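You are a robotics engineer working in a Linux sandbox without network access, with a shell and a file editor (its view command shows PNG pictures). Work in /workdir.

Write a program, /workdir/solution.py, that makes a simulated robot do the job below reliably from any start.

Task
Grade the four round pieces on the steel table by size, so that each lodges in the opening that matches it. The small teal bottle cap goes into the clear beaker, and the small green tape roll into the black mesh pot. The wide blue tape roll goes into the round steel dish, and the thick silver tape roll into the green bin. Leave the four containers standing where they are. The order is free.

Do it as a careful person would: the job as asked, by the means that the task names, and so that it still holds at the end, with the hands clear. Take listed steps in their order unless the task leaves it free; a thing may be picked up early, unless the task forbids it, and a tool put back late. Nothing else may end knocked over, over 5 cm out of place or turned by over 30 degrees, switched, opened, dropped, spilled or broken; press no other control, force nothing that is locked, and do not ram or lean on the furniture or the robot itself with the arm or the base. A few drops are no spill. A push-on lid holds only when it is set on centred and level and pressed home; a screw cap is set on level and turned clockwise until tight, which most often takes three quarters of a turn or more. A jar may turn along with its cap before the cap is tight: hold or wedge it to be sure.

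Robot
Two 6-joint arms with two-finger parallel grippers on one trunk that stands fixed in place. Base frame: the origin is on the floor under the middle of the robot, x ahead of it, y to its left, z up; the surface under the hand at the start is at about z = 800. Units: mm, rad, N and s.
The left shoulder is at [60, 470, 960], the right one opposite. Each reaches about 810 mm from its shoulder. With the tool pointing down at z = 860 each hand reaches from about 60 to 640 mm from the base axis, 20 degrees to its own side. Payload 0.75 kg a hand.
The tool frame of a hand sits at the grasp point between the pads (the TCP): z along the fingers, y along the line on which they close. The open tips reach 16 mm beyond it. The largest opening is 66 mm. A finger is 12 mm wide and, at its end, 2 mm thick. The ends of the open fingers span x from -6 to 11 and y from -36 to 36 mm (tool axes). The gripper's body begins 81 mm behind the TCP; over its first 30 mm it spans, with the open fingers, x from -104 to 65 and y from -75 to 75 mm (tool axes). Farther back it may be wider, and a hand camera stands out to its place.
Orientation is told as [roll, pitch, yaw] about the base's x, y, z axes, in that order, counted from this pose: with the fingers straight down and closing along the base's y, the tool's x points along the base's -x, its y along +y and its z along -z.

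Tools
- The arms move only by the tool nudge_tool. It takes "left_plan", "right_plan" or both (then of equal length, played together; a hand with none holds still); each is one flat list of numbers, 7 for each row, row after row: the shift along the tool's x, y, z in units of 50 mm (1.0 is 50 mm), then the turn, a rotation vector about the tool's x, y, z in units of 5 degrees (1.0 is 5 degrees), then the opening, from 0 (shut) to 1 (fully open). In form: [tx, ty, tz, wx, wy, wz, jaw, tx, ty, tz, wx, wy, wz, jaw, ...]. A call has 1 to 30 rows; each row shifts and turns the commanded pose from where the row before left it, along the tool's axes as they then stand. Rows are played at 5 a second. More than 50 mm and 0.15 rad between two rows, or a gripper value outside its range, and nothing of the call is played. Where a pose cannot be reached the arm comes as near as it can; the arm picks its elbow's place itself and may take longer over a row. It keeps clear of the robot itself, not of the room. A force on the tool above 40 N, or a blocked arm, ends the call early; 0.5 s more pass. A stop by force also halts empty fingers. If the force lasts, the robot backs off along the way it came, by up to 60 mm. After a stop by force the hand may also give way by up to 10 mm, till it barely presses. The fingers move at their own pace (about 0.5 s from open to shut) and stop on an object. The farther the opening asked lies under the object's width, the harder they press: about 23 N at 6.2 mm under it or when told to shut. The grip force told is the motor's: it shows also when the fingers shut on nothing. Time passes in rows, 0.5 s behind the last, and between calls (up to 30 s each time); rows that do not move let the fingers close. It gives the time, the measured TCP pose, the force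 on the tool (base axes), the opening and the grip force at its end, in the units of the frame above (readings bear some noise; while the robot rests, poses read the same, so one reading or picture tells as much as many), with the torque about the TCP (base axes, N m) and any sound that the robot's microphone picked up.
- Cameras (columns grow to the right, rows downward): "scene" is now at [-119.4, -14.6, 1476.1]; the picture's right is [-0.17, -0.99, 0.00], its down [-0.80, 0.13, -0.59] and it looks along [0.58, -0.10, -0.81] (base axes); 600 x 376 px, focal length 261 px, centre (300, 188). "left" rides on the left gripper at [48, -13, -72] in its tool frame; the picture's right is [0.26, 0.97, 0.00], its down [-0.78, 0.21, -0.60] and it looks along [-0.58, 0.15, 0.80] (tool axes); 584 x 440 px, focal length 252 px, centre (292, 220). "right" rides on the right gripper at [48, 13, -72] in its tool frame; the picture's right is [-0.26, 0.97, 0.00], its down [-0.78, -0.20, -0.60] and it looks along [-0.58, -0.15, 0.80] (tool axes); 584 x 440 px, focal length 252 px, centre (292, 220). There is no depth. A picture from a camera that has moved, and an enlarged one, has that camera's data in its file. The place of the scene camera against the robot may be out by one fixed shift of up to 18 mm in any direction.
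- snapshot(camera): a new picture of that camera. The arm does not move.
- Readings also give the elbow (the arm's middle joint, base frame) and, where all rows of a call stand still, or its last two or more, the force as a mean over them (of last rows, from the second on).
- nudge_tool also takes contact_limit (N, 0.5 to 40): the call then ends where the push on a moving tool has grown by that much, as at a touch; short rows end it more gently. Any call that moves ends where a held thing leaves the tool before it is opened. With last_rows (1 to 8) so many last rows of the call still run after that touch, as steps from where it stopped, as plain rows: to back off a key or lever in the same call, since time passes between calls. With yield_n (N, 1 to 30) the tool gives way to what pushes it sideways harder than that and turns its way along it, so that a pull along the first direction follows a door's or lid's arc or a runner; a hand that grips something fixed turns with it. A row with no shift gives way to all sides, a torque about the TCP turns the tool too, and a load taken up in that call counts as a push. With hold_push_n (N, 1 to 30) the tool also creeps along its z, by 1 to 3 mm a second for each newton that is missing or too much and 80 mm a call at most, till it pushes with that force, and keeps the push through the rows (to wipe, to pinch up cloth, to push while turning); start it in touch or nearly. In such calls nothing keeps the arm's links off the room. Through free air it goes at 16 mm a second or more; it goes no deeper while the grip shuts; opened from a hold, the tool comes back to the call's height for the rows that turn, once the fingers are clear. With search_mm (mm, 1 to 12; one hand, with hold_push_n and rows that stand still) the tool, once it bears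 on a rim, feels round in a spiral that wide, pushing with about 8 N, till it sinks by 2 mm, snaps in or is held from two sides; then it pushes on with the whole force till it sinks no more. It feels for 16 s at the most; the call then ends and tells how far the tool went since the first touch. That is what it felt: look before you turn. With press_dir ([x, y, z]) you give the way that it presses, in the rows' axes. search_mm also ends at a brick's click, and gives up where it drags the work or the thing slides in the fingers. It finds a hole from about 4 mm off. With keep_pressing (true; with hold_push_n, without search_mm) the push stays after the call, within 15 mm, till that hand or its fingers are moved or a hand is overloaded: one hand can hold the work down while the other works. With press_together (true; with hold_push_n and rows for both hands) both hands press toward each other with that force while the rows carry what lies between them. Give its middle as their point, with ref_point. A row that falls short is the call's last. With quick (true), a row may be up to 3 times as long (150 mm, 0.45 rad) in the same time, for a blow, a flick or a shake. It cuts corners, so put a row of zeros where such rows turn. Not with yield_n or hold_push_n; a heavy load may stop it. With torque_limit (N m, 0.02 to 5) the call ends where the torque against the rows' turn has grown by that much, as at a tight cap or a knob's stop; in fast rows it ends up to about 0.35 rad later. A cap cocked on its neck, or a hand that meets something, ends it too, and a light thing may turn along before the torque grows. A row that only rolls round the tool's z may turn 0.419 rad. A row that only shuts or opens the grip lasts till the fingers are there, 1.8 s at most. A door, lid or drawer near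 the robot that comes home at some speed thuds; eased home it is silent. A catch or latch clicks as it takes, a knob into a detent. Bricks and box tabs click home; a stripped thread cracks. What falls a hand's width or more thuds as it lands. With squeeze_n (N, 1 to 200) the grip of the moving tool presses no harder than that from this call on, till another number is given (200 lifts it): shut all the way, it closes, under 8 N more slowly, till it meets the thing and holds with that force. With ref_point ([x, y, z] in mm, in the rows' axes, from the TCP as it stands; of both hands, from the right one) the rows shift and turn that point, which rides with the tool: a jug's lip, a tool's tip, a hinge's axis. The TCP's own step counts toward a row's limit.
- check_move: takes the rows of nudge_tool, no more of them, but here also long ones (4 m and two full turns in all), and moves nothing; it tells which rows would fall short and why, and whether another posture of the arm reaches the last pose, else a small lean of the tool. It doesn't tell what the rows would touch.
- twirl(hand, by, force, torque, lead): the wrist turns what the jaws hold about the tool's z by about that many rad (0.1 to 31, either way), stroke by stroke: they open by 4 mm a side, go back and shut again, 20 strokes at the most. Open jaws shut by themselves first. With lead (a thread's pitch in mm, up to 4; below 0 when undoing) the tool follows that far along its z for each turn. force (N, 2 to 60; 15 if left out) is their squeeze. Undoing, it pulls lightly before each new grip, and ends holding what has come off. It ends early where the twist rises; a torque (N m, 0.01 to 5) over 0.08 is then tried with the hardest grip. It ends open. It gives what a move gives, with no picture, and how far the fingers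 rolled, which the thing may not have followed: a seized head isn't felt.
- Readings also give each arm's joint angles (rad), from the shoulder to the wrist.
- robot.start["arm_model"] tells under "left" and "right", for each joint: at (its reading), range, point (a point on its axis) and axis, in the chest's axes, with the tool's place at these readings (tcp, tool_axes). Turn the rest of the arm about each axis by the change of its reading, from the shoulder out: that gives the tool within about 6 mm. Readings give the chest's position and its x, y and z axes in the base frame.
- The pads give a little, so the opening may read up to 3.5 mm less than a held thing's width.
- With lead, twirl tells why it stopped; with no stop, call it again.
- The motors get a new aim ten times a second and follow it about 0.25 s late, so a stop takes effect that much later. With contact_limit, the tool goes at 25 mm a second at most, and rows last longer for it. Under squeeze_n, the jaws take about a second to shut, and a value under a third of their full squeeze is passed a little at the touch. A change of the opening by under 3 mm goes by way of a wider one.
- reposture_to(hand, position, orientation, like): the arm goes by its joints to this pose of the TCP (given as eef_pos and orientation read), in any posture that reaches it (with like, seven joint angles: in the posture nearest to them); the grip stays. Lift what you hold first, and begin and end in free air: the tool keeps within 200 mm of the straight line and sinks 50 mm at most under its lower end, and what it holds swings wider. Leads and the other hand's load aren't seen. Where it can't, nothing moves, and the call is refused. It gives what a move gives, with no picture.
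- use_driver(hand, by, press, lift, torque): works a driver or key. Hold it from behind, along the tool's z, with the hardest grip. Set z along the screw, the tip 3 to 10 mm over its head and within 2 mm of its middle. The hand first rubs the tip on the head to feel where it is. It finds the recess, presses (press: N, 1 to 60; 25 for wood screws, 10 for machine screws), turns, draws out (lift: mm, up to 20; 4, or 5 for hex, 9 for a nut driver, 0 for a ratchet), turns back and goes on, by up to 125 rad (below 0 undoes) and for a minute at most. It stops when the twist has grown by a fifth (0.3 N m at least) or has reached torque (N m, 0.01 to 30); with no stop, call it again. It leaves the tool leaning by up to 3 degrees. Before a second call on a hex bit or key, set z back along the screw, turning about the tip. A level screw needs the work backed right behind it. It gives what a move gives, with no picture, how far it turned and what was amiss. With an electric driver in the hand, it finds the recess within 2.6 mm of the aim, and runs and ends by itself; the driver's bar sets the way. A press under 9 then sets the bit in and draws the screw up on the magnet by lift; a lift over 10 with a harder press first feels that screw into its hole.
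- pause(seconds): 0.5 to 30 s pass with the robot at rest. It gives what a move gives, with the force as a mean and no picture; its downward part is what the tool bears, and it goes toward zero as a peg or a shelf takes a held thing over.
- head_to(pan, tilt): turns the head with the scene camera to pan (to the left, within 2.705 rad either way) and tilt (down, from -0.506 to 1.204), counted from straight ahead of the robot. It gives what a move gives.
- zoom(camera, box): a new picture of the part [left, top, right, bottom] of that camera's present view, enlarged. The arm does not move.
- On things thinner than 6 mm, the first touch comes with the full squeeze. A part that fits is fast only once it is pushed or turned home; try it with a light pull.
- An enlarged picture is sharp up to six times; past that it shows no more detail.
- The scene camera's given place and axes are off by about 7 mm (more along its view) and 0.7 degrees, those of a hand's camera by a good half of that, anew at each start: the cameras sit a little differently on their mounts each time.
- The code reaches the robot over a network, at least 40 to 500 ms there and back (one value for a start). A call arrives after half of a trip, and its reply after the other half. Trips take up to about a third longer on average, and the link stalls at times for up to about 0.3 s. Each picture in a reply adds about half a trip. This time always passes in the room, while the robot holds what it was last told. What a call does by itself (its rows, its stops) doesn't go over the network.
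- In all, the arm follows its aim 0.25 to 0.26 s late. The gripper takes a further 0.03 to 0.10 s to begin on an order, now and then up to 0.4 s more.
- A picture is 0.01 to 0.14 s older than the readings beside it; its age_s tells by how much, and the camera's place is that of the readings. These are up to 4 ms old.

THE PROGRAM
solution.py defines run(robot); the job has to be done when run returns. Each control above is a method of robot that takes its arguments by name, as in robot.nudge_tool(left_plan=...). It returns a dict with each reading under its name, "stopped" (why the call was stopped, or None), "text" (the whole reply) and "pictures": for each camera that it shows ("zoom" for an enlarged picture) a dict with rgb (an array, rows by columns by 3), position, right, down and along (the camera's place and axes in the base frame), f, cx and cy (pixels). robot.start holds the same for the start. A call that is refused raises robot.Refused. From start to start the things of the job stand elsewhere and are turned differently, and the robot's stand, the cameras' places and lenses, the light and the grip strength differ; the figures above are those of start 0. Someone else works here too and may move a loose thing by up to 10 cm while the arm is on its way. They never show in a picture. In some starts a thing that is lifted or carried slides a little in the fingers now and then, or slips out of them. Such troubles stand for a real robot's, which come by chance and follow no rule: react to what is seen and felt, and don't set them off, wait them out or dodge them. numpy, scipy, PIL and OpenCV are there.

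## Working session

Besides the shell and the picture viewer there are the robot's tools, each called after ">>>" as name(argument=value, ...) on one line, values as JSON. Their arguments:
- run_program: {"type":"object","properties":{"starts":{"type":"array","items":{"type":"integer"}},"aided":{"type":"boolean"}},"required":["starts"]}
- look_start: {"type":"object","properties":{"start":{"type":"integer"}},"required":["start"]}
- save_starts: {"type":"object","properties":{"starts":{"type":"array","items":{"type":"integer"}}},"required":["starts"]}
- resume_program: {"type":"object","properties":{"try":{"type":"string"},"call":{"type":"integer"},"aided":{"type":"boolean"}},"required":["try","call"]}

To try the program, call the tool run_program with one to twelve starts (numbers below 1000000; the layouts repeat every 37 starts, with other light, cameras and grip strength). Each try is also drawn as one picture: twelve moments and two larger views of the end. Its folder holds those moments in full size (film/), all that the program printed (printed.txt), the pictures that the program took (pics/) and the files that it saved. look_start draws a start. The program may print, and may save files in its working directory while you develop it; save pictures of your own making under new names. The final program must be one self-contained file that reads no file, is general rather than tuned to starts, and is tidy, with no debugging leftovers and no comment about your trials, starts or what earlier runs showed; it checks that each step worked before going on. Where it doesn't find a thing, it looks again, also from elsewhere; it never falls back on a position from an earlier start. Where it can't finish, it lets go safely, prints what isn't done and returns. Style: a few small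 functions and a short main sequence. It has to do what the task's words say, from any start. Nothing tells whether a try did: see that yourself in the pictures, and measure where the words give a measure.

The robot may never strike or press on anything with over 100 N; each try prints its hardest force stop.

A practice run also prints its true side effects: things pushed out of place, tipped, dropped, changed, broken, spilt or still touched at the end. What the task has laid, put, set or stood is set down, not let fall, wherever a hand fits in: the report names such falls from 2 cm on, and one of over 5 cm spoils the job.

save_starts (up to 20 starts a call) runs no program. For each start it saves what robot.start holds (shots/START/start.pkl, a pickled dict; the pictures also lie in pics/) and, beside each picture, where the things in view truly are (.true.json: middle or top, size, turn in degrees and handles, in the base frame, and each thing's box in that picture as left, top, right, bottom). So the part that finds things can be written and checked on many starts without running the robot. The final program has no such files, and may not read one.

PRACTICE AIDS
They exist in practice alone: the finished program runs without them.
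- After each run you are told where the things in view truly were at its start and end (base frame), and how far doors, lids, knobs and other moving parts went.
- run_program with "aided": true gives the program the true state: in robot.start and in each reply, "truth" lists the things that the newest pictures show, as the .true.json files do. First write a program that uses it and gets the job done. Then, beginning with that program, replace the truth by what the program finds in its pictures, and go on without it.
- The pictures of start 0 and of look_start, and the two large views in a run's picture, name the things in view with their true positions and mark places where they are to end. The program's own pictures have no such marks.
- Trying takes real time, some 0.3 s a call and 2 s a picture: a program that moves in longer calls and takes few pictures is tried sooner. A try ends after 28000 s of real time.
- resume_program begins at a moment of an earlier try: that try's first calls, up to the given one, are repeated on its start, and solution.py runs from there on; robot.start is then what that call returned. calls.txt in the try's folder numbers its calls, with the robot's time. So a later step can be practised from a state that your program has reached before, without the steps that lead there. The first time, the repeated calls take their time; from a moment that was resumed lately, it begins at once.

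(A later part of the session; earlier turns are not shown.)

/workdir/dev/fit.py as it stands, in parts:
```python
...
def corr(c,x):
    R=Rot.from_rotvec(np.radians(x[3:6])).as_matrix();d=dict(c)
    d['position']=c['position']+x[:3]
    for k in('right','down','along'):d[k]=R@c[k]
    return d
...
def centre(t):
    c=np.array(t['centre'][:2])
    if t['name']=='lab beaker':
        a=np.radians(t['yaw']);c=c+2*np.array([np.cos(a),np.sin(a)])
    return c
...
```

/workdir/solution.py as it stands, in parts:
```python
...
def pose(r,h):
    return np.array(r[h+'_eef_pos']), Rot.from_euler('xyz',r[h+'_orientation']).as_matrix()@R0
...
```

View /tmp/b.png

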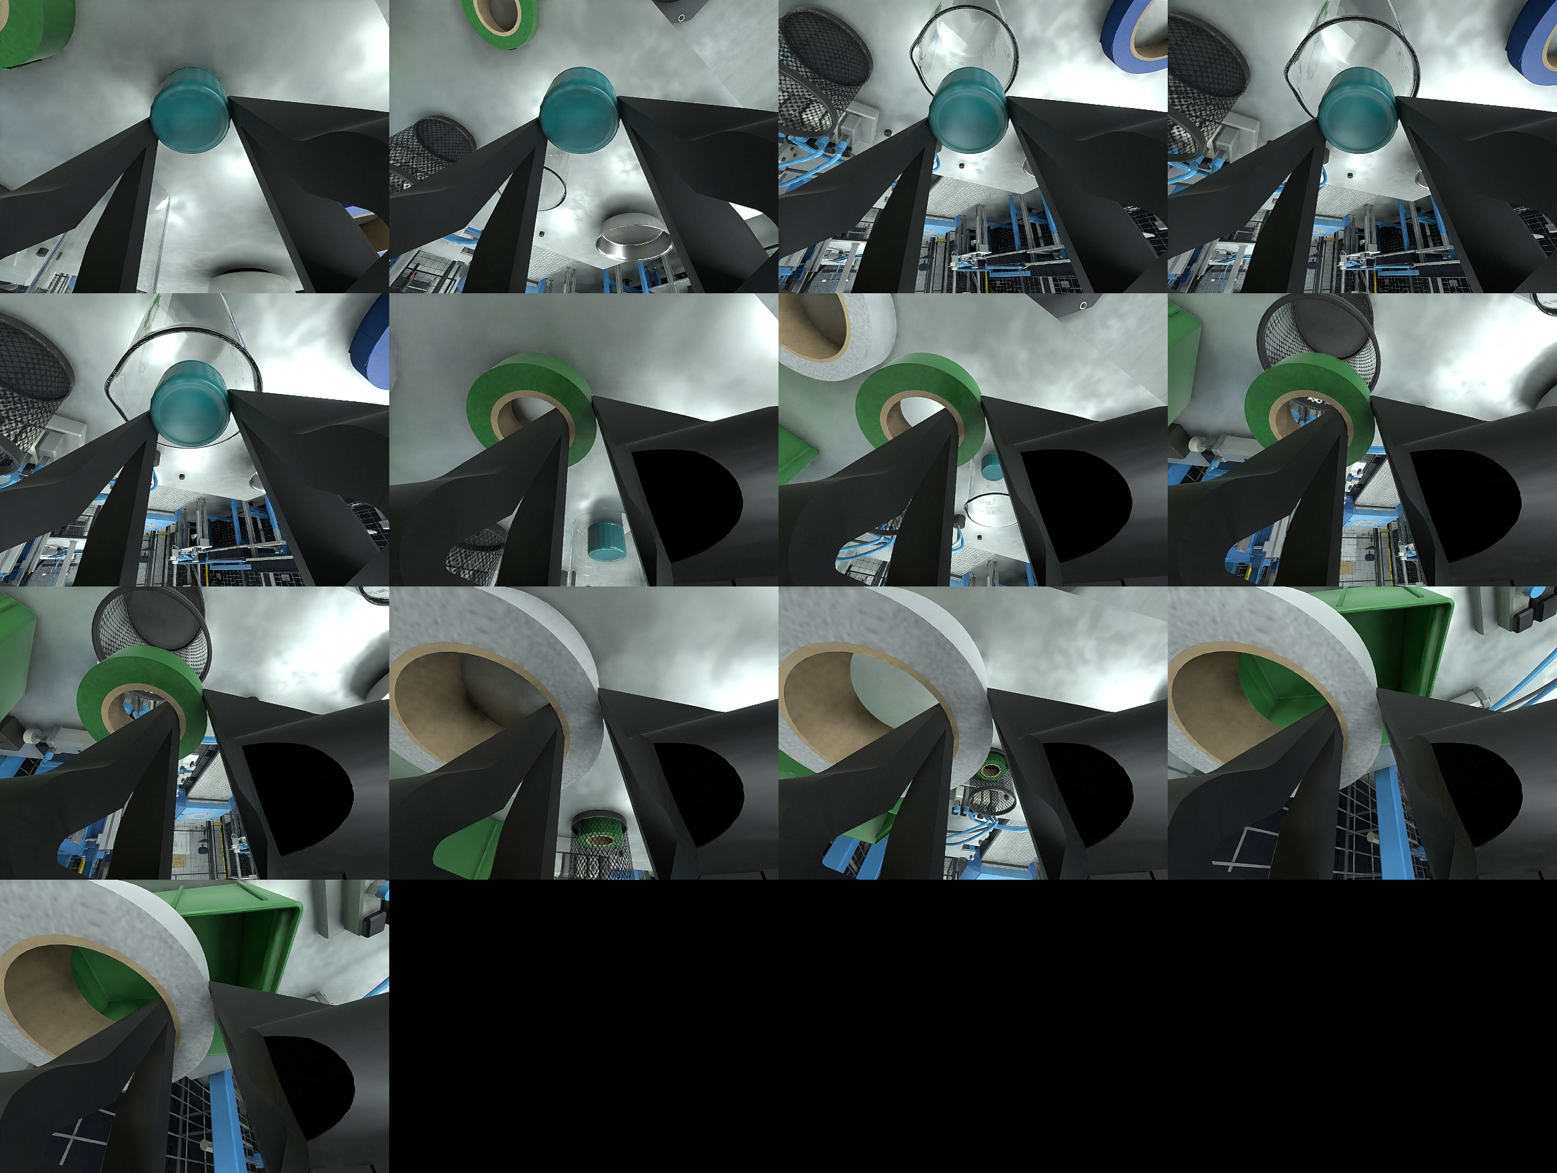

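```bash
cd /workdir; cp solution.py dev/collect.py; python3 - <<'E'
import pickle,numpy as np
s=pickle.load(open('shots/0/start.pkl','rb'))
for j in s['arm_model']['left']['joints'] if 'joints' in s['arm_model']['left'] else s['arm_model']['left'].items(): print(j)
print({k:(type(v),getattr(v,'shape',v)) for k,v in s['pictures']['left'].items()})
E
cat > dev/see.py <<'E'
from collections import namedtuple

import cv2
import numpy as np
from scipy.optimize import minimize
from scipy.spatial.transform import Rotation

TABLE = 800.0
UP = np.array([0.0, 0.0, 1.0])

# Colour steps across an edge, as log(red/green) and log(blue/green), inside less outside.
TEAL, GREEN, BLUE, BROWN = (-0.7, 0.03), (-0.52, -0.48), (-0.24, 0.45), (0.12, -0.18)

Edge = namedtuple("Edge", "points tangents face other look")
Pose = namedtuple("Pose", "position rotation score", defaults=[0.0])


def turn(rotation_vector_degrees):
    return Rotation.from_rotvec(np.radians(rotation_vector_degrees)).as_matrix()


def circle(radius, z, count):
    angle = np.arange(count) * 2 * np.pi / count
    return np.c_[radius * np.cos(angle), radius * np.sin(angle), np.full(count, z)]


def ring(radius, z, look, face=1, solid=False, count=48):
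    out = circle(1, 0, count)
    return Edge(circle(radius, z, count), face * np.cross(UP, out), np.tile(face * UP, (count, 1)), solid * out, look)


def straight(start, end, face, other, look, spacing):
    start, end = np.array(start, float), np.array(end, float)
    count = int(np.linalg.norm(end - start) / spacing)
    points = start + (np.arange(count)[:, None] + 0.5) / count * (end - start)
    tangent = (end - start) * np.sign((end - start) @ np.cross(face, other))
    return Edge(points, *(np.tile(v, (count, 1)).astype(float) for v in (tangent, face, other)), look)


def joined(edges):
    return Edge(*(np.concatenate(part) for part in list(zip(*edges))[:4]), edges[0].look)


def cylinder(radius, height, colour):
    return joined([ring(radius, 0, ("colour", colour), 1, True, 32), ring(radius, -height, ("colour", colour), -1, True, 32)])


def core(radius, tape):
    return ring(radius, 0, ("colour", np.subtract(BROWN, tape)))


def bin_outline():
    look, edges = ("colour", GREEN), []
    back, front = (0, 1, -0.03), (0, -1, -0.06)
    for s in (-1, 1):
        side = (s, 0, -0.04)
        top_back, top_front = (74 * s, 116, 0), (74 * s, -120, 0)
        foot_back, foot_front = (69 * s, 112.5, -125), (69 * s, -112.5, -125)
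        edges += [(top_back, top_front, UP, side), (foot_back, foot_front, -UP, side),
                  (top_back, foot_back, back, side), (top_front, foot_front, front, side)]
    edges += [((-74, 116, 0), (74, 116, 0), UP, back), ((-71, -120, -61.5), (71, -120, -61.5), UP, front),
              ((-69, 112.5, -125), (69, 112.5, -125), -UP, back), ((-69, -112.5, -125), (69, -112.5, -125), -UP, front)]
    return joined([straight(*edge, look, 18) for edge in edges])


Shape = namedtuple("Shape", "radius height edges step")
SHAPES = {
    "bin": Shape(74, 125, [bin_outline()], 9),
    "blue roll": Shape(56, 25, [cylinder(56, 25, BLUE), core(41.2, BLUE)], 3),
    "green roll": Shape(31, 19, [cylinder(31, 19, GREEN), core(21, GREEN)], 3),
    "cap": Shape(19.5, 24, [cylinder(19.5, 24, TEAL)], 3),
    "silver roll": Shape(57.5, 48, [core(41.2, (0, 0))], 3),
    "pot": Shape(40, 97, [ring(38, 0, ("dark line", 4), 0)], 2.5),
    "dish": Shape(74, 42, [ring(73, 0, ("rim", 0), 0), ring(61, -39, ("rim", 0), 0)], 2.5),
    "beaker": Shape(36, 94, [ring(34.6, 0, ("dark line", 1.3), 0)], 2),
}


class View:
    def __init__(self, picture):
        red, green, blue = np.moveaxis(np.log(picture["rgb"].astype(np.float32) + 10), 2, 0)
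        self.layers = np.dstack([(red + green + blue) / 3, red - green, blue - green, np.ones_like(red)])
        self.origin = np.array(picture["position"], float)
        self.axes = np.array([picture["right"], picture["down"], picture["along"]], float)
        self.f = float(picture["f"])
        self.centre = np.array([picture["cx"], picture["cy"]], np.float32) - 0.5

    def project(self, points):
        local = (points - self.origin) @ self.axes.T
        return self.centre + self.f * local[:, :2] / np.maximum(local[:, 2:], 5)

    def hide(self, points):
        mask = np.ones(self.layers.shape[:2], np.uint8)
        cv2.fillConvexPoly(mask, cv2.convexHull(self.project(points).astype(np.int32)), 0)
        self.layers[..., 3] *= cv2.erode(mask, np.ones((7, 7)))


def contrast(look, inside, on, outside):
    kind, value = look
    step = inside - outside
    if kind == "colour":
        red, blue = np.float32(value) / np.float32(np.dot(value, value))
        along = step[..., 1] * red + step[..., 2] * blue
        return (along - abs(step[..., 1] * blue - step[..., 2] * red)) * (along < 2.2)
    if kind == "dark":
        return -step[..., 0]
    if kind == "dark line":
        return 2 * (np.minimum(inside[..., 0], outside[..., 0]) - on[..., 0])
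    return abs(inside[..., 0] - on[..., 0]) + abs(outside[..., 0] - on[..., 0])


def match(view, layers, blur, edges, positions, rotation):
    """How well the picture shows these edges, from 0 to 1, for each of the positions."""
    places = np.float32((positions - view.origin) @ view.axes.T)
    total, seen, wanted = 0, 0, 0
    for edge in edges:
        points, tangents, face, other = (np.float32(part @ (view.axes @ rotation).T) for part in edge[:4])
        depth = np.maximum(places[:, 2:] + points[:, 2], 5)
        x, y = (places[:, :1] + points[:, 0]) / depth, (places[:, 1:2] + points[:, 1]) / depth
        side = np.float32(places @ face.T + (points * face).sum(1) <= 0) - (places @ other.T + (points * other).sum(1) < 0)
        du, dv = tangents[:, 1] - y * tangents[:, 2], x * tangents[:, 2] - tangents[:, 0]
        reach = 2 * blur + (edge.look[1] / 2 * view.f / depth if edge.look[0] == "dark line" else 0)
        scale = side * reach / np.sqrt(du * du + dv * dv + 1e-9)
        u, v = view.centre[0] + view.f * x, view.centre[1] + view.f * y
        inside, on, outside = (cv2.remap(layers, u + k * scale * du, v + k * scale * dv, cv2.INTER_LINEAR) for k in (1, 0, -1))
        weight = abs(side) * (np.minimum(inside[..., 3], outside[..., 3]) > 0.9)
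        strength = np.maximum(contrast(edge.look, inside, on, outside), 0)
        total += (weight * strength / (strength + 0.3)).sum(1)
        seen += weight.sum(1)
        wanted += abs(side).sum(1)
    return total / (0.75 * seen + 0.25 * wanted + 1)


def blurred(view, step, position):
    blur = float(max(0.9, 0.4 * step * view.f / np.linalg.norm(position - view.origin)))
    return cv2.GaussianBlur(view.layers, (0, 0), blur), blur


def grid(centre, span, step):
    axes = [np.arange(-(s // step), s // step + 1) * step for s in span]
    return centre + np.stack(np.meshgrid(*axes), -1).reshape(-1, 3)


def search(view, edges, step, positions, rotations):
    layers, blur = blurred(view, step, positions.mean(0))
    best = Pose(positions[0], rotations[0], -1)
    for rotation in rotations:
        for part in np.array_split(positions, len(positions) // 2000 + 1):
            scores = match(view, layers, blur, edges, part, rotation)
            if scores.max() > best.score:
                best = Pose(part[scores.argmax()], rotation, scores.max())
    return best


def refine(view, edges, step, pose, slack):
    slack = np.array(slack, float)
    free = np.diag(slack)[slack > 0]
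    x = np.zeros(len(free))
    for size in (step, step / 3):
        layers, blur = blurred(view, size, pose.position)

        def cost(x):
            change = x @ free
            moved = (pose.position + change[:3])[None]
            return 0.005 * x @ x - match(view, layers, blur, edges, moved, pose.rotation @ turn(change[3:]))[0]

        simplex = x + np.vstack([np.zeros(len(x)), np.eye(len(x)) * size / 8])
        result = minimize(cost, x, method="Nelder-Mead", options=dict(initial_simplex=simplex, xatol=0.01, fatol=1e-3))
        x = result.x
    change = x @ free
    return Pose(pose.position + change[:3], pose.rotation @ turn(change[3:]), -result.fun)
E
cat > dev/t_scene.py <<'E'
import sys,pickle,time;sys.path.insert(0,'/workdir/dev')
from see import *
from fit import corr,centre
N=dict(zip(['cap','beaker','green roll','pot','blue roll','dish','silver roll','bin'],['lid','lab beaker','insulating tape','pen pot','masking tape','steel parts dish','duct tape','green parts bin']))
S=pickle.load(open('/workdir/dev/scenes.pkl','rb'))
names=sys.argv[1].split(',') if len(sys.argv)>1 else list(SHAPES)
for n in names:
    sh=SHAPES[n];out=[]
    t0=time.time()
    for s,(c,tr,x) in S.items():
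        v=View(c);t=[t for t in tr if t['name']==N[n]][0]
        P=np.r_[centre(t),TABLE+sh.height]
        vc=View(corr(c,x));uv=vc.project(P[None])[0];ray=v.axes.T@np.r_[(uv-v.centre)/v.f,1];Q=v.origin+ray*(P[2]-v.origin[2])/ray[2]
        G=grid(np.array([490,-100,P[2]]),(290,520,0),sh.step);rots=[turn([0,0,a]) for a in (np.arange(0,360,7.5) if n=='bin' else [0])]
        d=np.linalg.norm(G-Q,axis=1)
        a=search(v,sh.edges,sh.step,G[d<=15],rots);b=search(v,sh.edges,sh.step,G[d>max(30,sh.radius)],rots)
        f=refine(v,sh.edges,sh.step,a,[8,8,8,0,0,5*(n=='bin')]);g=refine(v,sh.edges,sh.step,b,[8,8,8,0,0,5*(n=='bin')])
        near=min(tr,key=lambda t:np.linalg.norm(centre(t)-b.position[:2]))
        print(n,s,'true %.2f %.2f false %.2f %.2f'%(a.score,f.score,b.score,g.score),near['name'],int(np.linalg.norm(centre(near)-b.position[:2])),'err',np.round(a.position-Q,0), 'yaw %.0f %.0f'%(np.degrees(np.arctan2(f.rotation[1,0],f.rotation[0,0])),t['yaw']) if n=='bin' else '') if '-v' in sys.argv else None
        out.append((a.score,f.score,b.score,g.score))
    out=np.array(out);print(n,'true min',out[:,:2].min(0).round(2),'mean',out[:,:2].mean(0).round(2),'false max',out[:,2:].max(0).round(2),'gap min',(out[:,:2]-out[:,2:]).min(0).round(2),'t %.1f'%((time.time()-t0)/len(S)))
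E
python3 dev/t_scene.py
```

```text
('at', [0.00227, -0.05777, 0.0, 1.48074, -0.00122, 1.7291, 0.00192])
('range', [[-3.05433, 3.05433], [-1.81514, 1.22173], [0.0, 0.0], [0.03491, 3.10669], [-3.05433, 3.05433], [-1.8326, 2.19911], [-3.05433, 3.05433]])
('point', [[60.0, 470.0, -48.1], [60.0, 470.0, 0.0], [60.0, 470.0, 0.0], [102.2, 469.9, 302.9], [300.0, 469.5, 332.4], [398.9, 469.2, 347.1], [397.8, 469.4, 242.3]])
('axis', [[0.0, 0.0, -1.0], [0.0022, 1.0, 0.0], [0.0, 0.0, 0.0], [0.0022, 1.0, 0.0], [-0.9891, 0.0022, -0.1471], [0.0021, 1.0, 0.0012], [0.0105, -0.0012, 0.9999]])
('slides', [False, False, False, False, False, False, False])
('tcp', [396.9, 469.5, 147.3])
('tool_axes', [[-1.0, -0.0006, 0.0098], [-0.0006, 1.0, 0.0012], [-0.0098, 0.0012, -1.0]])
{'position': (<class 'numpy.ndarray'>, (3,)), 'right': (<class 'numpy.ndarray'>, (3,)), 'down': (<class 'numpy.ndarray'>, (3,)), 'along': (<class 'numpy.ndarray'>, (3,)), 'f': (<class 'float'>, 251.7), 'cx': (<class 'float'>, 292.0), 'cy': (<class 'float'>, 220.0), 'age_s': (<class 'float'>, 0.046), 'rgb': (<class 'numpy.ndarray'>, (440, 584, 3))}
bin true min [0.61 0.51] mean [0.64 0.6 ] false max [0.46 0.39] gap min [0.19 0.2 ] t 2.5
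blue roll true min [0.66 0.68] mean [0.71 0.7 ] false max [0.3  0.28] gap min [0.37 0.41] t 0.4
green roll true min [0.62 0.62] mean [0.67 0.67] false max [0.33 0.29] gap min [0.37 0.41] t 0.4
cap true min [0.55 0.53] mean [0.61 0.59] false max [0.33 0.31] gap min [0.25 0.25] t 0.2
silver roll true min [0.67 0.66] mean [0.71 0.7 ] false max [0.65 0.84] gap min [ 0.08 -0.16] t 0.2
pot true min [ 0. -0.] mean [0. 0.] false max [ 0. -0.] gap min [0. 0.] t 0.2
dish true min [ 0. -0.] mean [0. 0.] false max [ 0. -0.] gap min [0. 0.] t 0.5
beaker true min [ 0. -0.] mean [0. 0.] false max [ 0. -0.] gap min [0. 0.] t 0.3
```

```bash
cd /workdir; sed -i 's/face \* np.cross(UP, out)/(face or 1) * np.cross(UP, out)/' dev/see.py; python3 dev/t_scene.py "silver roll,pot,dish,beaker,bin" -v
```

```text
silver roll 0 true 0.74 0.71 false 0.39 0.84 masking tape 29 err [-0.  1.  0.] 
silver roll 1 true 0.70 0.70 false 0.49 0.45 masking tape 42 err [ 1. -1.  0.] 
silver roll 2 true 0.71 0.70 false 0.49 0.53 masking tape 26 err [ 1. -1.  0.] 
silver roll 3 true 0.72 0.71 false 0.49 0.62 masking tape 19 err [-1.  1.  0.] 
silver roll 5 true 0.68 0.69 false 0.52 0.82 masking tape 25 err [-2.  2.  0.] 
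silver roll 6 true 0.73 0.71 false 0.65 0.83 masking tape 27 err [ 0. -1.  0.] 
silver roll 7 true 0.73 0.72 false 0.51 0.62 masking tape 20 err [1. 2. 0.] 
silver roll 10 true 0.70 0.70 false 0.47 0.82 masking tape 43 err [-0. -1.  0.] 
silver roll 14 true 0.69 0.68 false 0.61 0.81 masking tape 47 err [ 1. -1.  0.] 
silver roll 16 true 0.67 0.66 false 0.52 0.82 masking tape 19 err [-0.  1.  0.] 
silver roll 17 true 0.71 0.69 false 0.51 0.81 masking tape 14 err [-1.  0.  0.] 
silver roll 19 true 0.70 0.70 false 0.58 0.45 masking tape 31 err [2. 1. 0.] 
silver roll true min [0.67 0.66] mean [0.71 0.7 ] false max [0.65 0.84] gap min [ 0.08 -0.16] t 0.2
pot 0 true 0.37 0.45 false 0.29 0.33 lab beaker 13 err [-4.  0.  0.] 
pot 1 true 0.68 0.69 false 0.28 0.31 lab beaker 35 err [-4.  1.  0.] 
pot 2 true 0.52 0.57 false 0.30 0.31 lab beaker 14 err [-4.  0.  0.] 
pot 3 true 0.31 0.32 false 0.39 0.46 lab beaker 32 err [-7.  4.  0.] 
pot 5 true 0.64 0.66 false 0.28 0.30 lab beaker 7 err [-3.  0.  0.] 
pot 6 true 0.47 0.54 false 0.40 0.42 lab beaker 21 err [-5.  2.  0.] 
pot 7 true 0.42 0.59 false 0.30 0.34 lab beaker 9 err [-3.  2.  0.] 
pot 10 true 0.61 0.62 false 0.34 0.43 lab beaker 31 err [-3.  1.  0.] 
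pot 14 true 0.58 0.63 false 0.28 0.29 lab beaker 45 err [-3.  2.  0.] 
pot 16 true 0.77 0.80 false 0.29 0.30 pen pot 89 err [-2.  1.  0.] 
pot 17 true 0.58 0.66 false 0.29 0.29 lab beaker 99 err [-3.  1.  0.] 
pot 19 true 0.56 0.57 false 0.26 0.26 pen pot 115 err [-4.  3.  0.] 
pot true min [0.31 0.32] mean [0.54 0.59] false max [0.4  0.46] gap min [-0.08 -0.13] t 0.2
dish 0 true 0.41 0.43 false 0.35 0.36 pen pot 71 err [-3. -1.  0.] 
dish 1 true 0.45 0.47 false 0.40 0.39 green parts bin 165 err [-1. -0.  0.] 
dish 2 true 0.42 0.43 false 0.41 0.40 green parts bin 153 err [-1.  2.  0.] 
dish 3 true 0.44 0.44 false 0.45 0.45 green parts bin 172 err [-6.  0.  0.] 
dish 5 true 0.46 0.47 false 0.38 0.37 pen pot 102 err [ 2. -1.  0.] 
dish 6 true 0.51 0.51 false 0.37 0.38 pen pot 153 err [2. 0. 0.] 
dish 7 true 0.44 0.45 false 0.46 0.44 pen pot 89 err [-4.  2.  0.] 
dish 10 true 0.40 0.41 false 0.39 0.38 lab beaker 144 err [-1. -1.  0.] 
dish 14 true 0.43 0.44 false 0.41 0.39 green parts bin 233 err [1. 1. 0.] 
dish 16 true 0.51 0.52 false 0.46 0.45 pen pot 99 err [4. 0. 0.] 
dish 17 true 0.42 0.42 false 0.39 0.39 steel parts dish 303 err [-0. -0.  0.] 
dish 19 true 0.48 0.48 false 0.38 0.36 green parts bin 233 err [-3. -1.  0.] 
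dish true min [0.4  0.41] mean [0.45 0.46] false max [0.46 0.45] gap min [-0.01 -0.01] t 0.4
beaker 0 true 0.63 0.68 false 0.35 0.38 pen pot 96 err [-0.  1.  0.] 
beaker 1 true 0.47 0.57 false 0.47 0.49 pen pot 99 err [ 1. -0.  0.] 
beaker 2 true 0.41 0.47 false 0.36 0.46 pen pot 86 err [1. 1. 0.] 
beaker 3 true 0.49 0.58 false 0.25 0.29 pen pot 54 err [-1. -0.  0.] 
beaker 5 true 0.30 0.36 false 0.31 0.34 pen pot 13 err [ 1. -0.  0.] 
beaker 6 true 0.68 0.71 false 0.33 0.36 pen pot 91 err [-1.  0.  0.] 
beaker 7 true 0.53 0.63 false 0.33 0.47 pen pot 94 err [-1.  0.  0.] 
beaker 10 true 0.44 0.60 false 0.35 0.43 lid 46 err [-1.  1.  0.] 
beaker 14 true 0.27 0.46 false 0.25 0.45 insulating tape 28 err [-0.  0.  0.] 
beaker 16 true 0.39 0.47 false 0.35 0.44 pen pot 103 err [-0. -1.  0.] 
beaker 17 true 0.38 0.49 false 0.27 0.43 lid 73 err [ 1. -0.  0.] 
beaker 19 true 0.40 0.50 false 0.30 0.42 insulating tape 81 err [1. 1. 0.] 
beaker true min [0.27 0.36] mean [0.45 0.54] false max [0.47 0.49] gap min [-0.01  0.01] t 0.4
bin 0 true 0.64 0.61 false 0.35 0.26 green parts bin 78 err [-4.  3.  0.] yaw -27 -27
bin 1 true 0.64 0.57 false 0.34 0.34 green parts bin 74 err [ 3. -4.  0.] yaw 169 169
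bin 2 true 0.65 0.64 false 0.38 0.39 green parts bin 72 err [ 6. -6.  0.] yaw -177 -177
bin 3 true 0.63 0.51 false 0.44 0.31 green parts bin 124 err [-1. -2.  0.] yaw -103 -102
bin 5 true 0.64 0.59 false 0.30 0.16 green parts bin 133 err [ 8. -2.  0.] yaw -1 -1
bin 6 true 0.64 0.62 false 0.31 0.28 green parts bin 86 err [ 3. -4.  0.] yaw 98 99
bin 7 true 0.65 0.66 false 0.46 0.37 green parts bin 80 err [-3. -1.  0.] yaw 62 63
bin 10 true 0.65 0.66 false 0.39 0.32 green parts bin 58 err [1. 6. 0.] yaw -90 -89
bin 14 true 0.63 0.58 false 0.28 0.16 green parts bin 94 err [5. 3. 0.] yaw 2 1
bin 16 true 0.61 0.55 false 0.33 0.28 green parts bin 53 err [ 1. -0.  0.] yaw -177 -176
bin 17 true 0.63 0.59 false 0.29 0.22 green parts bin 86 err [ 6. -7.  0.] yaw 9 7
bin 19 true 0.68 0.64 false 0.31 0.17 green parts bin 79 err [ 5. -3.  0.] yaw -165 -165
bin true min [0.61 0.51] mean [0.64 0.6 ] false max [0.46 0.39] gap min [0.19 0.2 ] t 2.4
```

```bash
cd /workdir; python3 - <<'E'
import sys,pickle;sys.path.insert(0,'dev')
from see import *
from fit import corr,centre
from PIL import Image
S=pickle.load(open('dev/scenes.pkl','rb'))
rows=[]
for n,z in (('pen pot',850),('steel parts dish',820),('lab beaker',850),('duct tape',825)):
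    r=[]
    for s in (0,3,5,7,14,17):
        c,tr,x=S[s];t=[t for t in tr if t['name']==n][0]
        uv=View(corr(c,x)).project(np.r_[centre(t),z][None])[0];w=180 if n in('steel parts dish','duct tape') else 150
        r.append(cv2.resize(cv2.getRectSubPix(c['rgb'],(w,w),tuple(map(float,uv))),(300,300),interpolation=cv2.INTER_CUBIC))
    rows.append(np.hstack(r))
Image.fromarray(np.vstack(rows)).save('/tmp/a.png')
E
```

```text
(no output)
```

View /tmp/a.png

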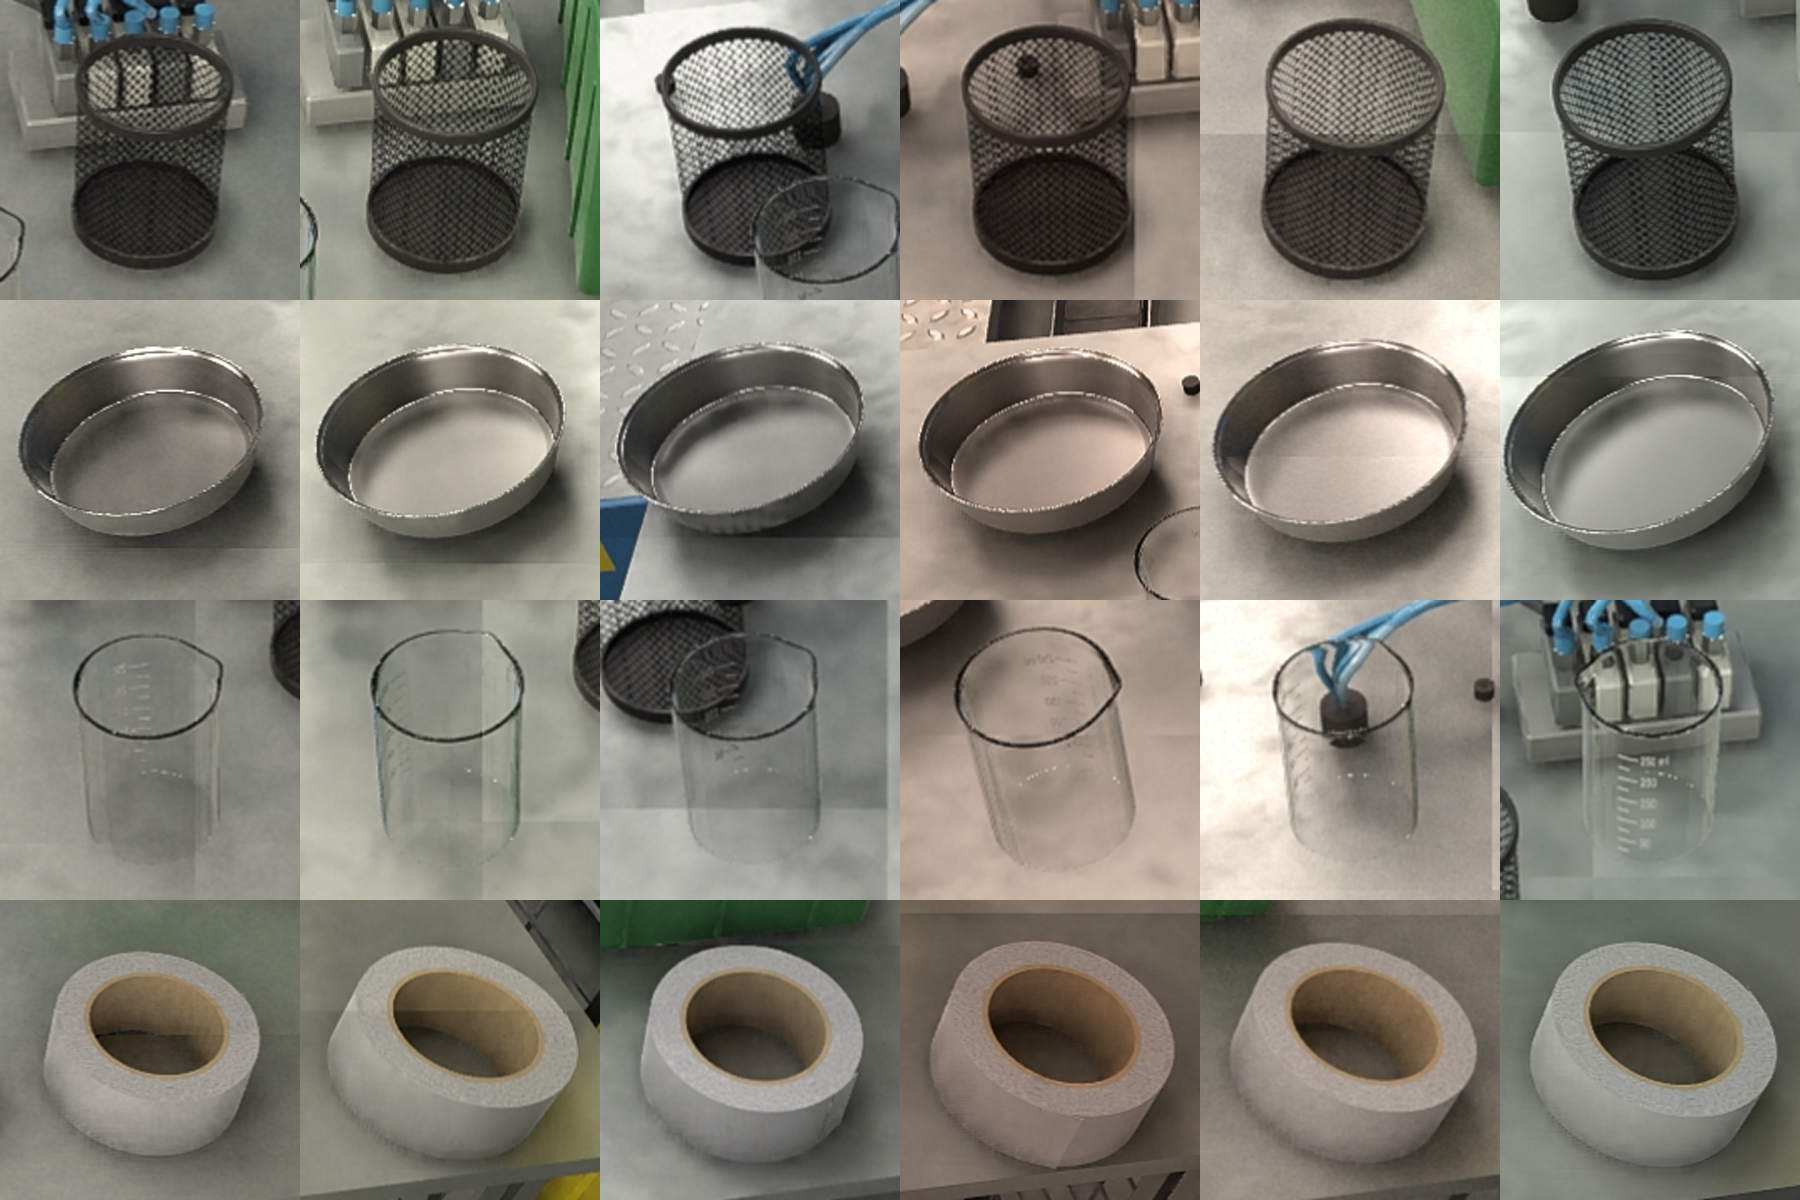

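```bash
cd /workdir; python3 - <<'E'
s=open('dev/see.py').read()
a=s.index('def ring(');b=s.index('def straight')
s=s[:a]+'''def ring(radius, z, look, face=(0, 0), other=(0, 0), count=48):
    """A round edge; its faces are given as (outward, upward)."""
    out = circle(1, 0, count)
    face_normals, other_normals = (a * out + b * UP for a, b in (face, other))
    return Edge(circle(radius, z, count), np.cross(UP, out) * (-1 if face[1] < 0 else 1), face_normals, other_normals, look)


'''+s[b:]
a=s.index('def cylinder(');b=s.index('def bin_outline')
s=s[:a]+'''def cylinder(radius, height, look):
    return joined([ring(radius, 0, look, (0, 1), (1, 0), 32), ring(radius, -height, look, (0, -1), (1, 0), 32)])


def flanks(radius, height, look):
    facets = circle(1, 0, 20)
    ridges = circle(radius, 0, 40)[1::2]
    return joined([straight(p, p - height * UP, a, b, look, 14) for p, a, b in zip(ridges, facets, np.roll(facets, -1, 0))])


def core(radius, tape):
    return ring(radius, 0, ("colour", np.subtract(BROWN, tape)), (0, 1))


'''+s[b:]
a=s.index('SHAPES = {');b=s.index('class View')
s=s[:a]+'''LINE, DARK = ("line", 0), ("dark", 0)
SHAPES = {
    "bin": Shape(74, 125, [bin_outline()], 9),
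    "blue roll": Shape(56, 25, [cylinder(56, 25, ("colour", BLUE)), core(41.2, BLUE)], 3),
    "green roll": Shape(31, 19, [cylinder(31, 19, ("colour", GREEN)), core(21, GREEN)], 3),
    "cap": Shape(19.5, 24, [cylinder(19.5, 24, ("colour", TEAL))], 3),
    "silver roll": Shape(57.5, 48, [cylinder(57.5, 48, LINE), core(41.2, (0, 0))], 3),
    "pot": Shape(40, 97, [ring(38, 0, ("dark line", 4)), ring(38, 0, LINE), ring(39, -94, DARK)], 2.5),
    "dish": Shape(74, 42, [joined([ring(73, 0, LINE), ring(61, -39, LINE, (-1, 0.3)), ring(62, -42, LINE, (1, -0.3))])], 2.5),
    "beaker": Shape(36, 94, [ring(34.6, 0, ("dark line", 1.3)), ring(34.6, 0, LINE), flanks(34.6, 94, LINE)], 2),
}


'''+s[b:]
s=s.replace("np.cross(UP, out) * (-1 if face[1] < 0 else 1)","np.cross(UP, out) * (-1 if face[1] < 0 else 1)")
s=s.replace('''        self.origin = np.array(picture["position"], float)
''','''        across, down = (cv2.Sobel(cv2.GaussianBlur(self.layers[..., 0], (0, 0), 0.6), -1, *order) for order in ((1, 0), (0, 1)))
        energy = cv2.GaussianBlur(across ** 2 + down ** 2, (0, 0), 1.5)
        self.grain = np.dstack([across ** 2 - down ** 2, 2 * across * down]) / (energy + K * np.median(energy))[..., None]
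        self.origin = np.array(picture["position"], float)
''')
s=s.replace('TABLE = 800.0','import os\nK=float(os.environ.get("K",3))\nTABLE = 800.0')
a=s.index('def contrast(');b=s.index('def grid')
s=s[:a]+'''def evidence(look, layers, u, v, du, dv, reach):
    """How strongly the picture shows such an edge at (u, v), across (du, dv), and whether that spot is in view."""
    kind, value = look
    if kind == "line":
        on = cv2.remap(layers[1], u, v, cv2.INTER_LINEAR)
        return on[..., 0] * (du * du - dv * dv) + on[..., 1] * 2 * du * dv, on[..., 2] > 0.9
    inside, outside = (cv2.remap(layers[0], u + k * du, v + k * dv, cv2.INTER_LINEAR) for k in (reach, -reach))
    step = inside - outside
    if kind == "colour":
        red, blue = np.float32(value) / np.float32(np.dot(value, value))
        along = step[..., 1] * red + step[..., 2] * blue
        strength = (along - abs(step[..., 1] * blue - step[..., 2] * red)) * (along < 2.2)
    elif kind == "dark":
        strength = -step[..., 0]
    else:
        strength = 2 * (np.minimum(inside[..., 0], outside[..., 0]) - cv2.remap(layers[0], u, v, cv2.INTER_LINEAR)[..., 0])
    strength = np.maximum(strength, 0)
    return strength / (strength + 0.3), np.minimum(inside[..., 3], outside[..., 3]) > 0.9


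def match(view, layers, blur, edges, positions, rotation):
    """How well the picture shows these edges, from 0 to 1, for each of the positions."""
    places = np.float32((positions - view.origin) @ view.axes.T)
    total, seen, wanted = 0, 0, 0
    for edge in edges:
        points, tangents, face, other = (np.float32(part @ (view.axes @ rotation).T) for part in edge[:4])
        depth = np.maximum(places[:, 2:] + points[:, 2], 5)
        x, y = (places[:, :1] + points[:, 0]) / depth, (places[:, 1:2] + points[:, 1]) / depth
        side = np.float32(places @ face.T + (points * face).sum(1) <= 0) - (places @ other.T + (points * other).sum(1) < 0)
        du, dv = tangents[:, 1] - y * tangents[:, 2], x * tangents[:, 2] - tangents[:, 0]
        unit = side / np.sqrt(du * du + dv * dv + 1e-9)
        reach = 2 * blur + (edge.look[1] / 2 * view.f / depth if edge.look[0] == "dark line" else 0)
        u, v = view.centre[0] + view.f * x, view.centre[1] + view.f * y
        strength, clear = evidence(edge.look, layers, u, v, du * unit, dv * unit, reach)
        total += (abs(side) * clear * strength).sum(1)
        seen += (abs(side) * clear).sum(1)
        wanted += abs(side).sum(1)
    return total / (0.75 * seen + 0.25 * wanted + 1)


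def blurred(view, step, position):
    blur = float(max(0.9, 0.4 * step * view.f / np.linalg.norm(position - view.origin)))
    return [cv2.GaussianBlur(a, (0, 0), blur) for a in (view.layers, np.dstack([view.grain, view.layers[..., 3]]))], blur


'''+s[b:]
open('dev/see.py','w').write(s)
E
for k in 1 3 8; do echo K $k; K=$k python3 dev/t_scene.py "silver roll,pot,dish,beaker"; done
```

```text
K 1
silver roll true min [0.67 0.83] mean [0.74 0.9 ] false max [0.52 0.61] gap min [0.17 0.22] t 0.4
pot true min [0.39 0.43] mean [0.51 0.53] false max [0.39 0.44] gap min [ 0.01 -0.  ] t 0.6
dish true min [0.6  0.67] mean [0.68 0.74] false max [0.55 0.64] gap min [0.15 0.07] t 0.5
beaker true min [0.51 0.59] mean [0.7  0.76] false max [0.58 0.63] gap min [-0.04 -0.04] t 1.0
K 3
silver roll true min [0.64 0.79] mean [0.72 0.87] false max [0.49 0.58] gap min [0.17 0.21] t 0.4
pot true min [0.39 0.42] mean [0.51 0.53] false max [0.39 0.44] gap min [ 0. -0.] t 0.7
dish true min [0.53 0.62] mean [0.64 0.7 ] false max [0.52 0.6 ] gap min [0.12 0.06] t 0.4
beaker true min [0.5  0.58] mean [0.69 0.75] false max [0.56 0.62] gap min [-0.04 -0.04] t 1.0
K 8
silver roll true min [0.61 0.72] mean [0.68 0.81] false max [0.46 0.55] gap min [0.16 0.17] t 0.4
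pot true min [0.38 0.41] mean [0.5  0.52] false max [0.38 0.43] gap min [ 0. -0.] t 0.6
dish true min [0.46 0.55] mean [0.58 0.63] false max [0.46 0.56] gap min [0.09 0.05] t 0.4
beaker true min [0.49 0.55] mean [0.67 0.72] false max [0.53 0.59] gap min [-0.02 -0.04] t 0.9
```

```bash
cd /workdir; cat > dev/data.py <<'E'
import sys,pickle;sys.path.insert(0,'/workdir/dev')
import numpy as np
from fit import corr,centre
N=dict(zip(['cap','beaker','green roll','pot','blue roll','dish','silver roll','bin'],['lid','lab beaker','insulating tape','pen pot','masking tape','steel parts dish','duct tape','green parts bin']))
S=pickle.load(open('/workdir/dev/scenes.pkl','rb'))
H=pickle.load(open('/workdir/dev/hands_0.pkl','rb'))+pickle.load(open('/workdir/dev/hands_7.pkl','rb'))
E
cat > dev/heat.py <<'E'
from data import *
from see import *
import matplotlib;matplotlib.use('Agg');import matplotlib.pyplot as plt
cases=[('pot',('dark line',4),(30,46),(-10,6),(0,0)),('pot',LINE,(30,46),(-10,6),(0,0)),('pot',DARK,(30,46),(-102,-80),(0,0)),('pot',('dark line',3),(30,46),(-102,-80),(0,0)),('dish',LINE,(66,80),(-8,6),(0,0)),('dish',LINE,(54,68),(-46,-30),(-1,.3)),('dish',LINE,(54,68),(-46,-30),(1,-.3)),('beaker',('dark line',1.3),(28,40),(-6,6),(0,0))]
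fig,ax=plt.subplots(2,8,figsize=(24,8))
for k,(n,look,rr,zz,face) in enumerate(cases):
    R=np.arange(*rr,.5);Z=np.arange(*zz,.5)
    for j,views in enumerate(([(corr(c,x),tr) for c,tr,x in S.values()],[(corr(e['cam'],x),e['truth']) for s,h,e,x in H if e['tag']==N[n]])):
        A=np.zeros((len(Z),len(R)))
        for c,tr in views:
            t=[t for t in tr if t['name']==N[n]]
            if not t:continue
            v=View(c);P=np.r_[centre(t[0]),TABLE+SHAPES[n].height];L,b=blurred(v,.7,P)
            for i,r in enumerate(R):A[:,i]+=match(v,L,b,[ring(r,0,look,face)],P+Z[:,None]*UP,np.eye(3))/len(views)
        ax[j,k].imshow(A,extent=(R[0]-.25,R[-1]+.25,Z[0]-.25,Z[-1]+.25),origin='lower');i=np.unravel_index(A.argmax(),A.shape)
        ax[j,k].set_title('%s %s\nr %.1f z %.1f s %.2f'%(n,look[0],R[i[1]],Z[i[0]],A.max()))
plt.tight_layout();plt.savefig('/tmp/a.png',dpi=70)
E
cd dev; python3 heat.py
```

```text
Traceback (most recent call last):
  File "/workdir/dev/heat.py", line 3, in <module>
    import matplotlib;matplotlib.use('Agg');import matplotlib.pyplot as plt
    ^^^^^^^^^^^^^^^^^
ModuleNotFoundError: No module named 'matplotlib'
```

View /tmp/a.png

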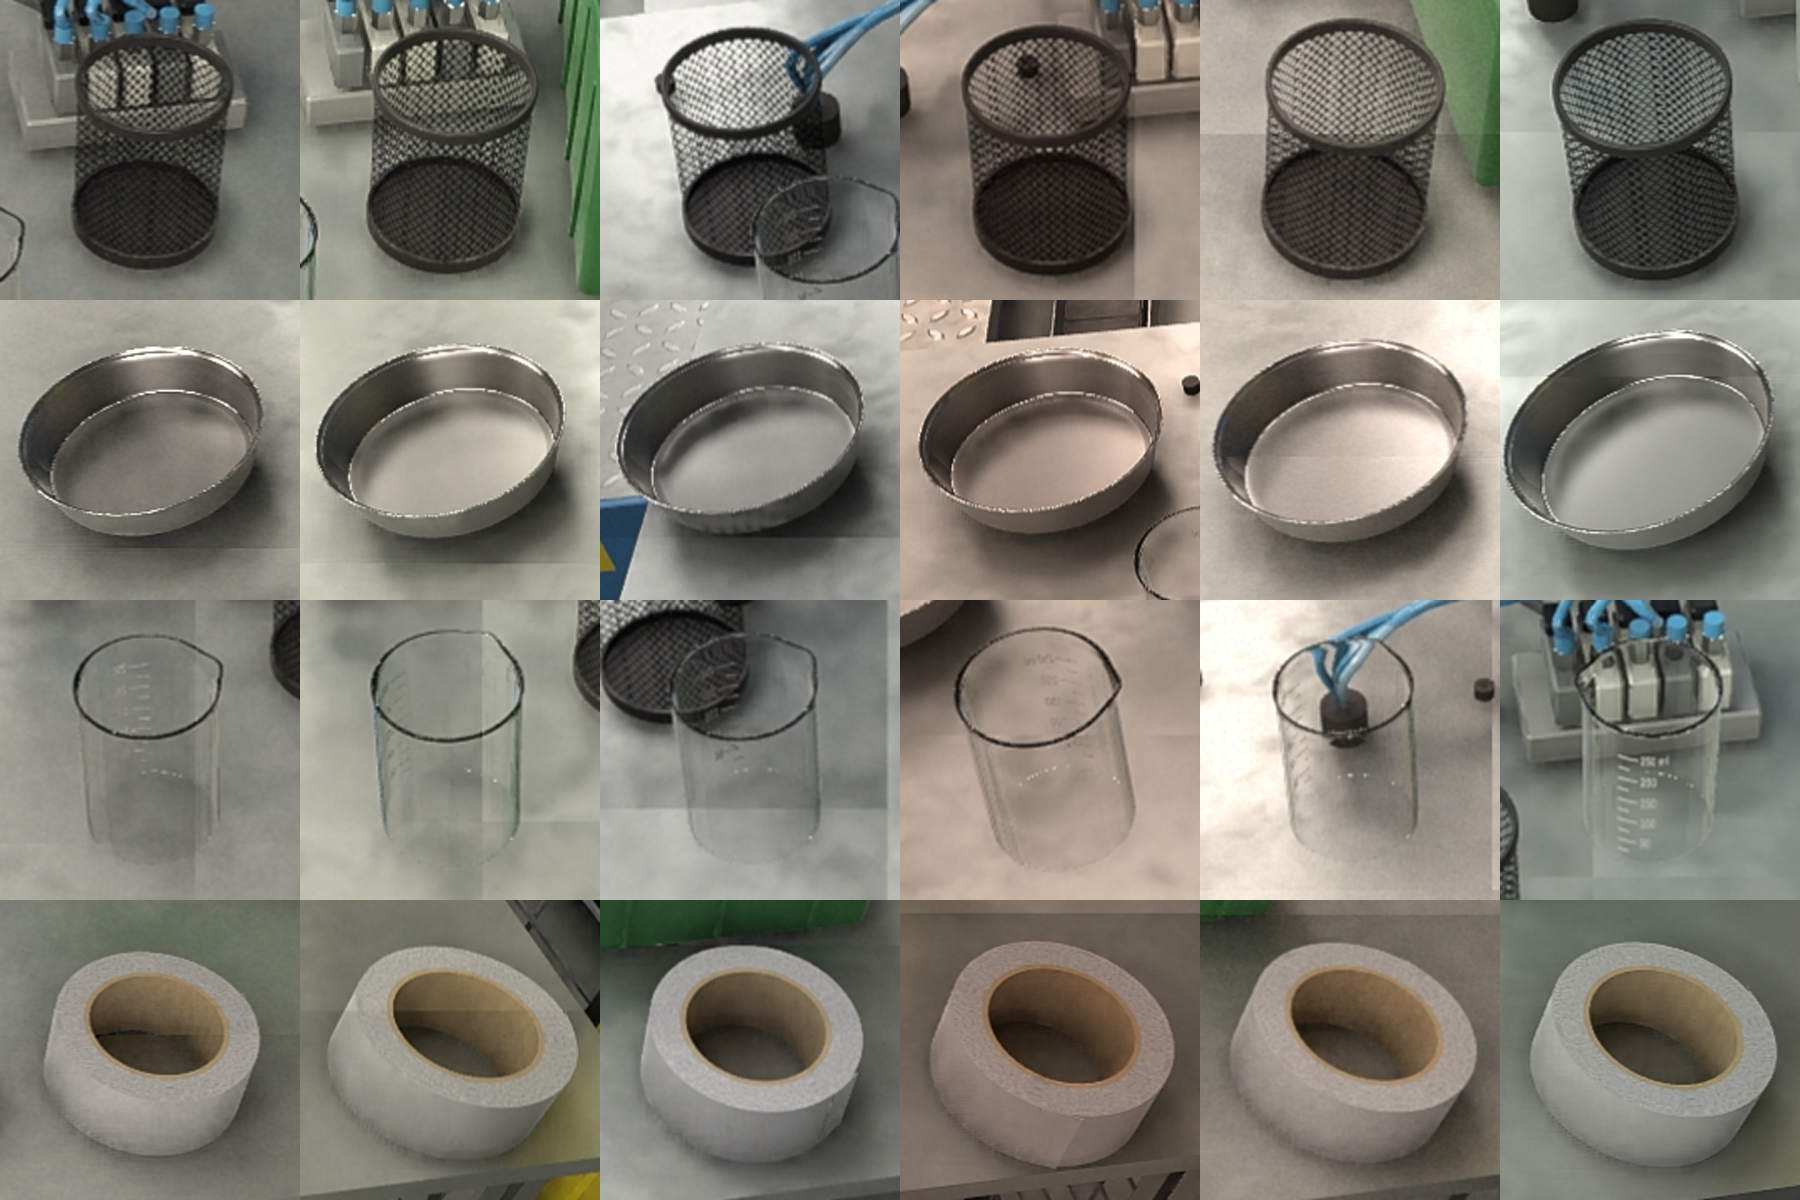

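```bash
cd /workdir/dev; sed -i '/matplotlib/d;/^fig,ax/d;/^plt.tight/d;/set_title/d' heat.py; sed -i 's/        ax\[j,k\].imshow.*/        i=np.unravel_index(A.argmax(),A.shape);print(n,look,face,"scene hand".split()[j],"r %.1f z %.1f s %.2f"%(R[i[1]],Z[i[0]],A.max()))/' heat.py; python3 heat.py
```

```text
pot ('dark line', 4) (0, 0) scene r 39.5 z -3.5 s 0.57
pot ('dark line', 4) (0, 0) hand r 39.5 z -5.5 s 0.40
pot ('line', 0) (0, 0) scene r 40.5 z 0.5 s 0.93
pot ('line', 0) (0, 0) hand r 40.0 z -1.0 s 0.84
pot ('dark', 0) (0, 0) scene r 42.5 z -92.0 s 0.60
pot ('dark', 0) (0, 0) hand r 41.0 z -90.5 s 0.49
pot ('dark line', 3) (0, 0) scene r 40.0 z -92.0 s 0.40
pot ('dark line', 3) (0, 0) hand r 37.5 z -88.0 s 0.33
dish ('line', 0) (0, 0) scene r 74.0 z -1.0 s 0.98
dish ('line', 0) (0, 0) hand r 73.0 z 0.0 s 0.80
dish ('line', 0) (-1, 0.3) scene r 63.5 z -30.5 s 0.86
dish ('line', 0) (-1, 0.3) hand r 62.5 z -30.5 s 0.66
dish ('line', 0) (1, -0.3) scene r 64.0 z -31.0 s 1.03
dish ('line', 0) (1, -0.3) hand r 54.0 z -46.0 s 0.00
beaker ('dark line', 1.3) (0, 0) scene r 34.5 z 0.0 s 0.54
beaker ('dark line', 1.3) (0, 0) hand r 34.5 z 0.0 s 0.58
```

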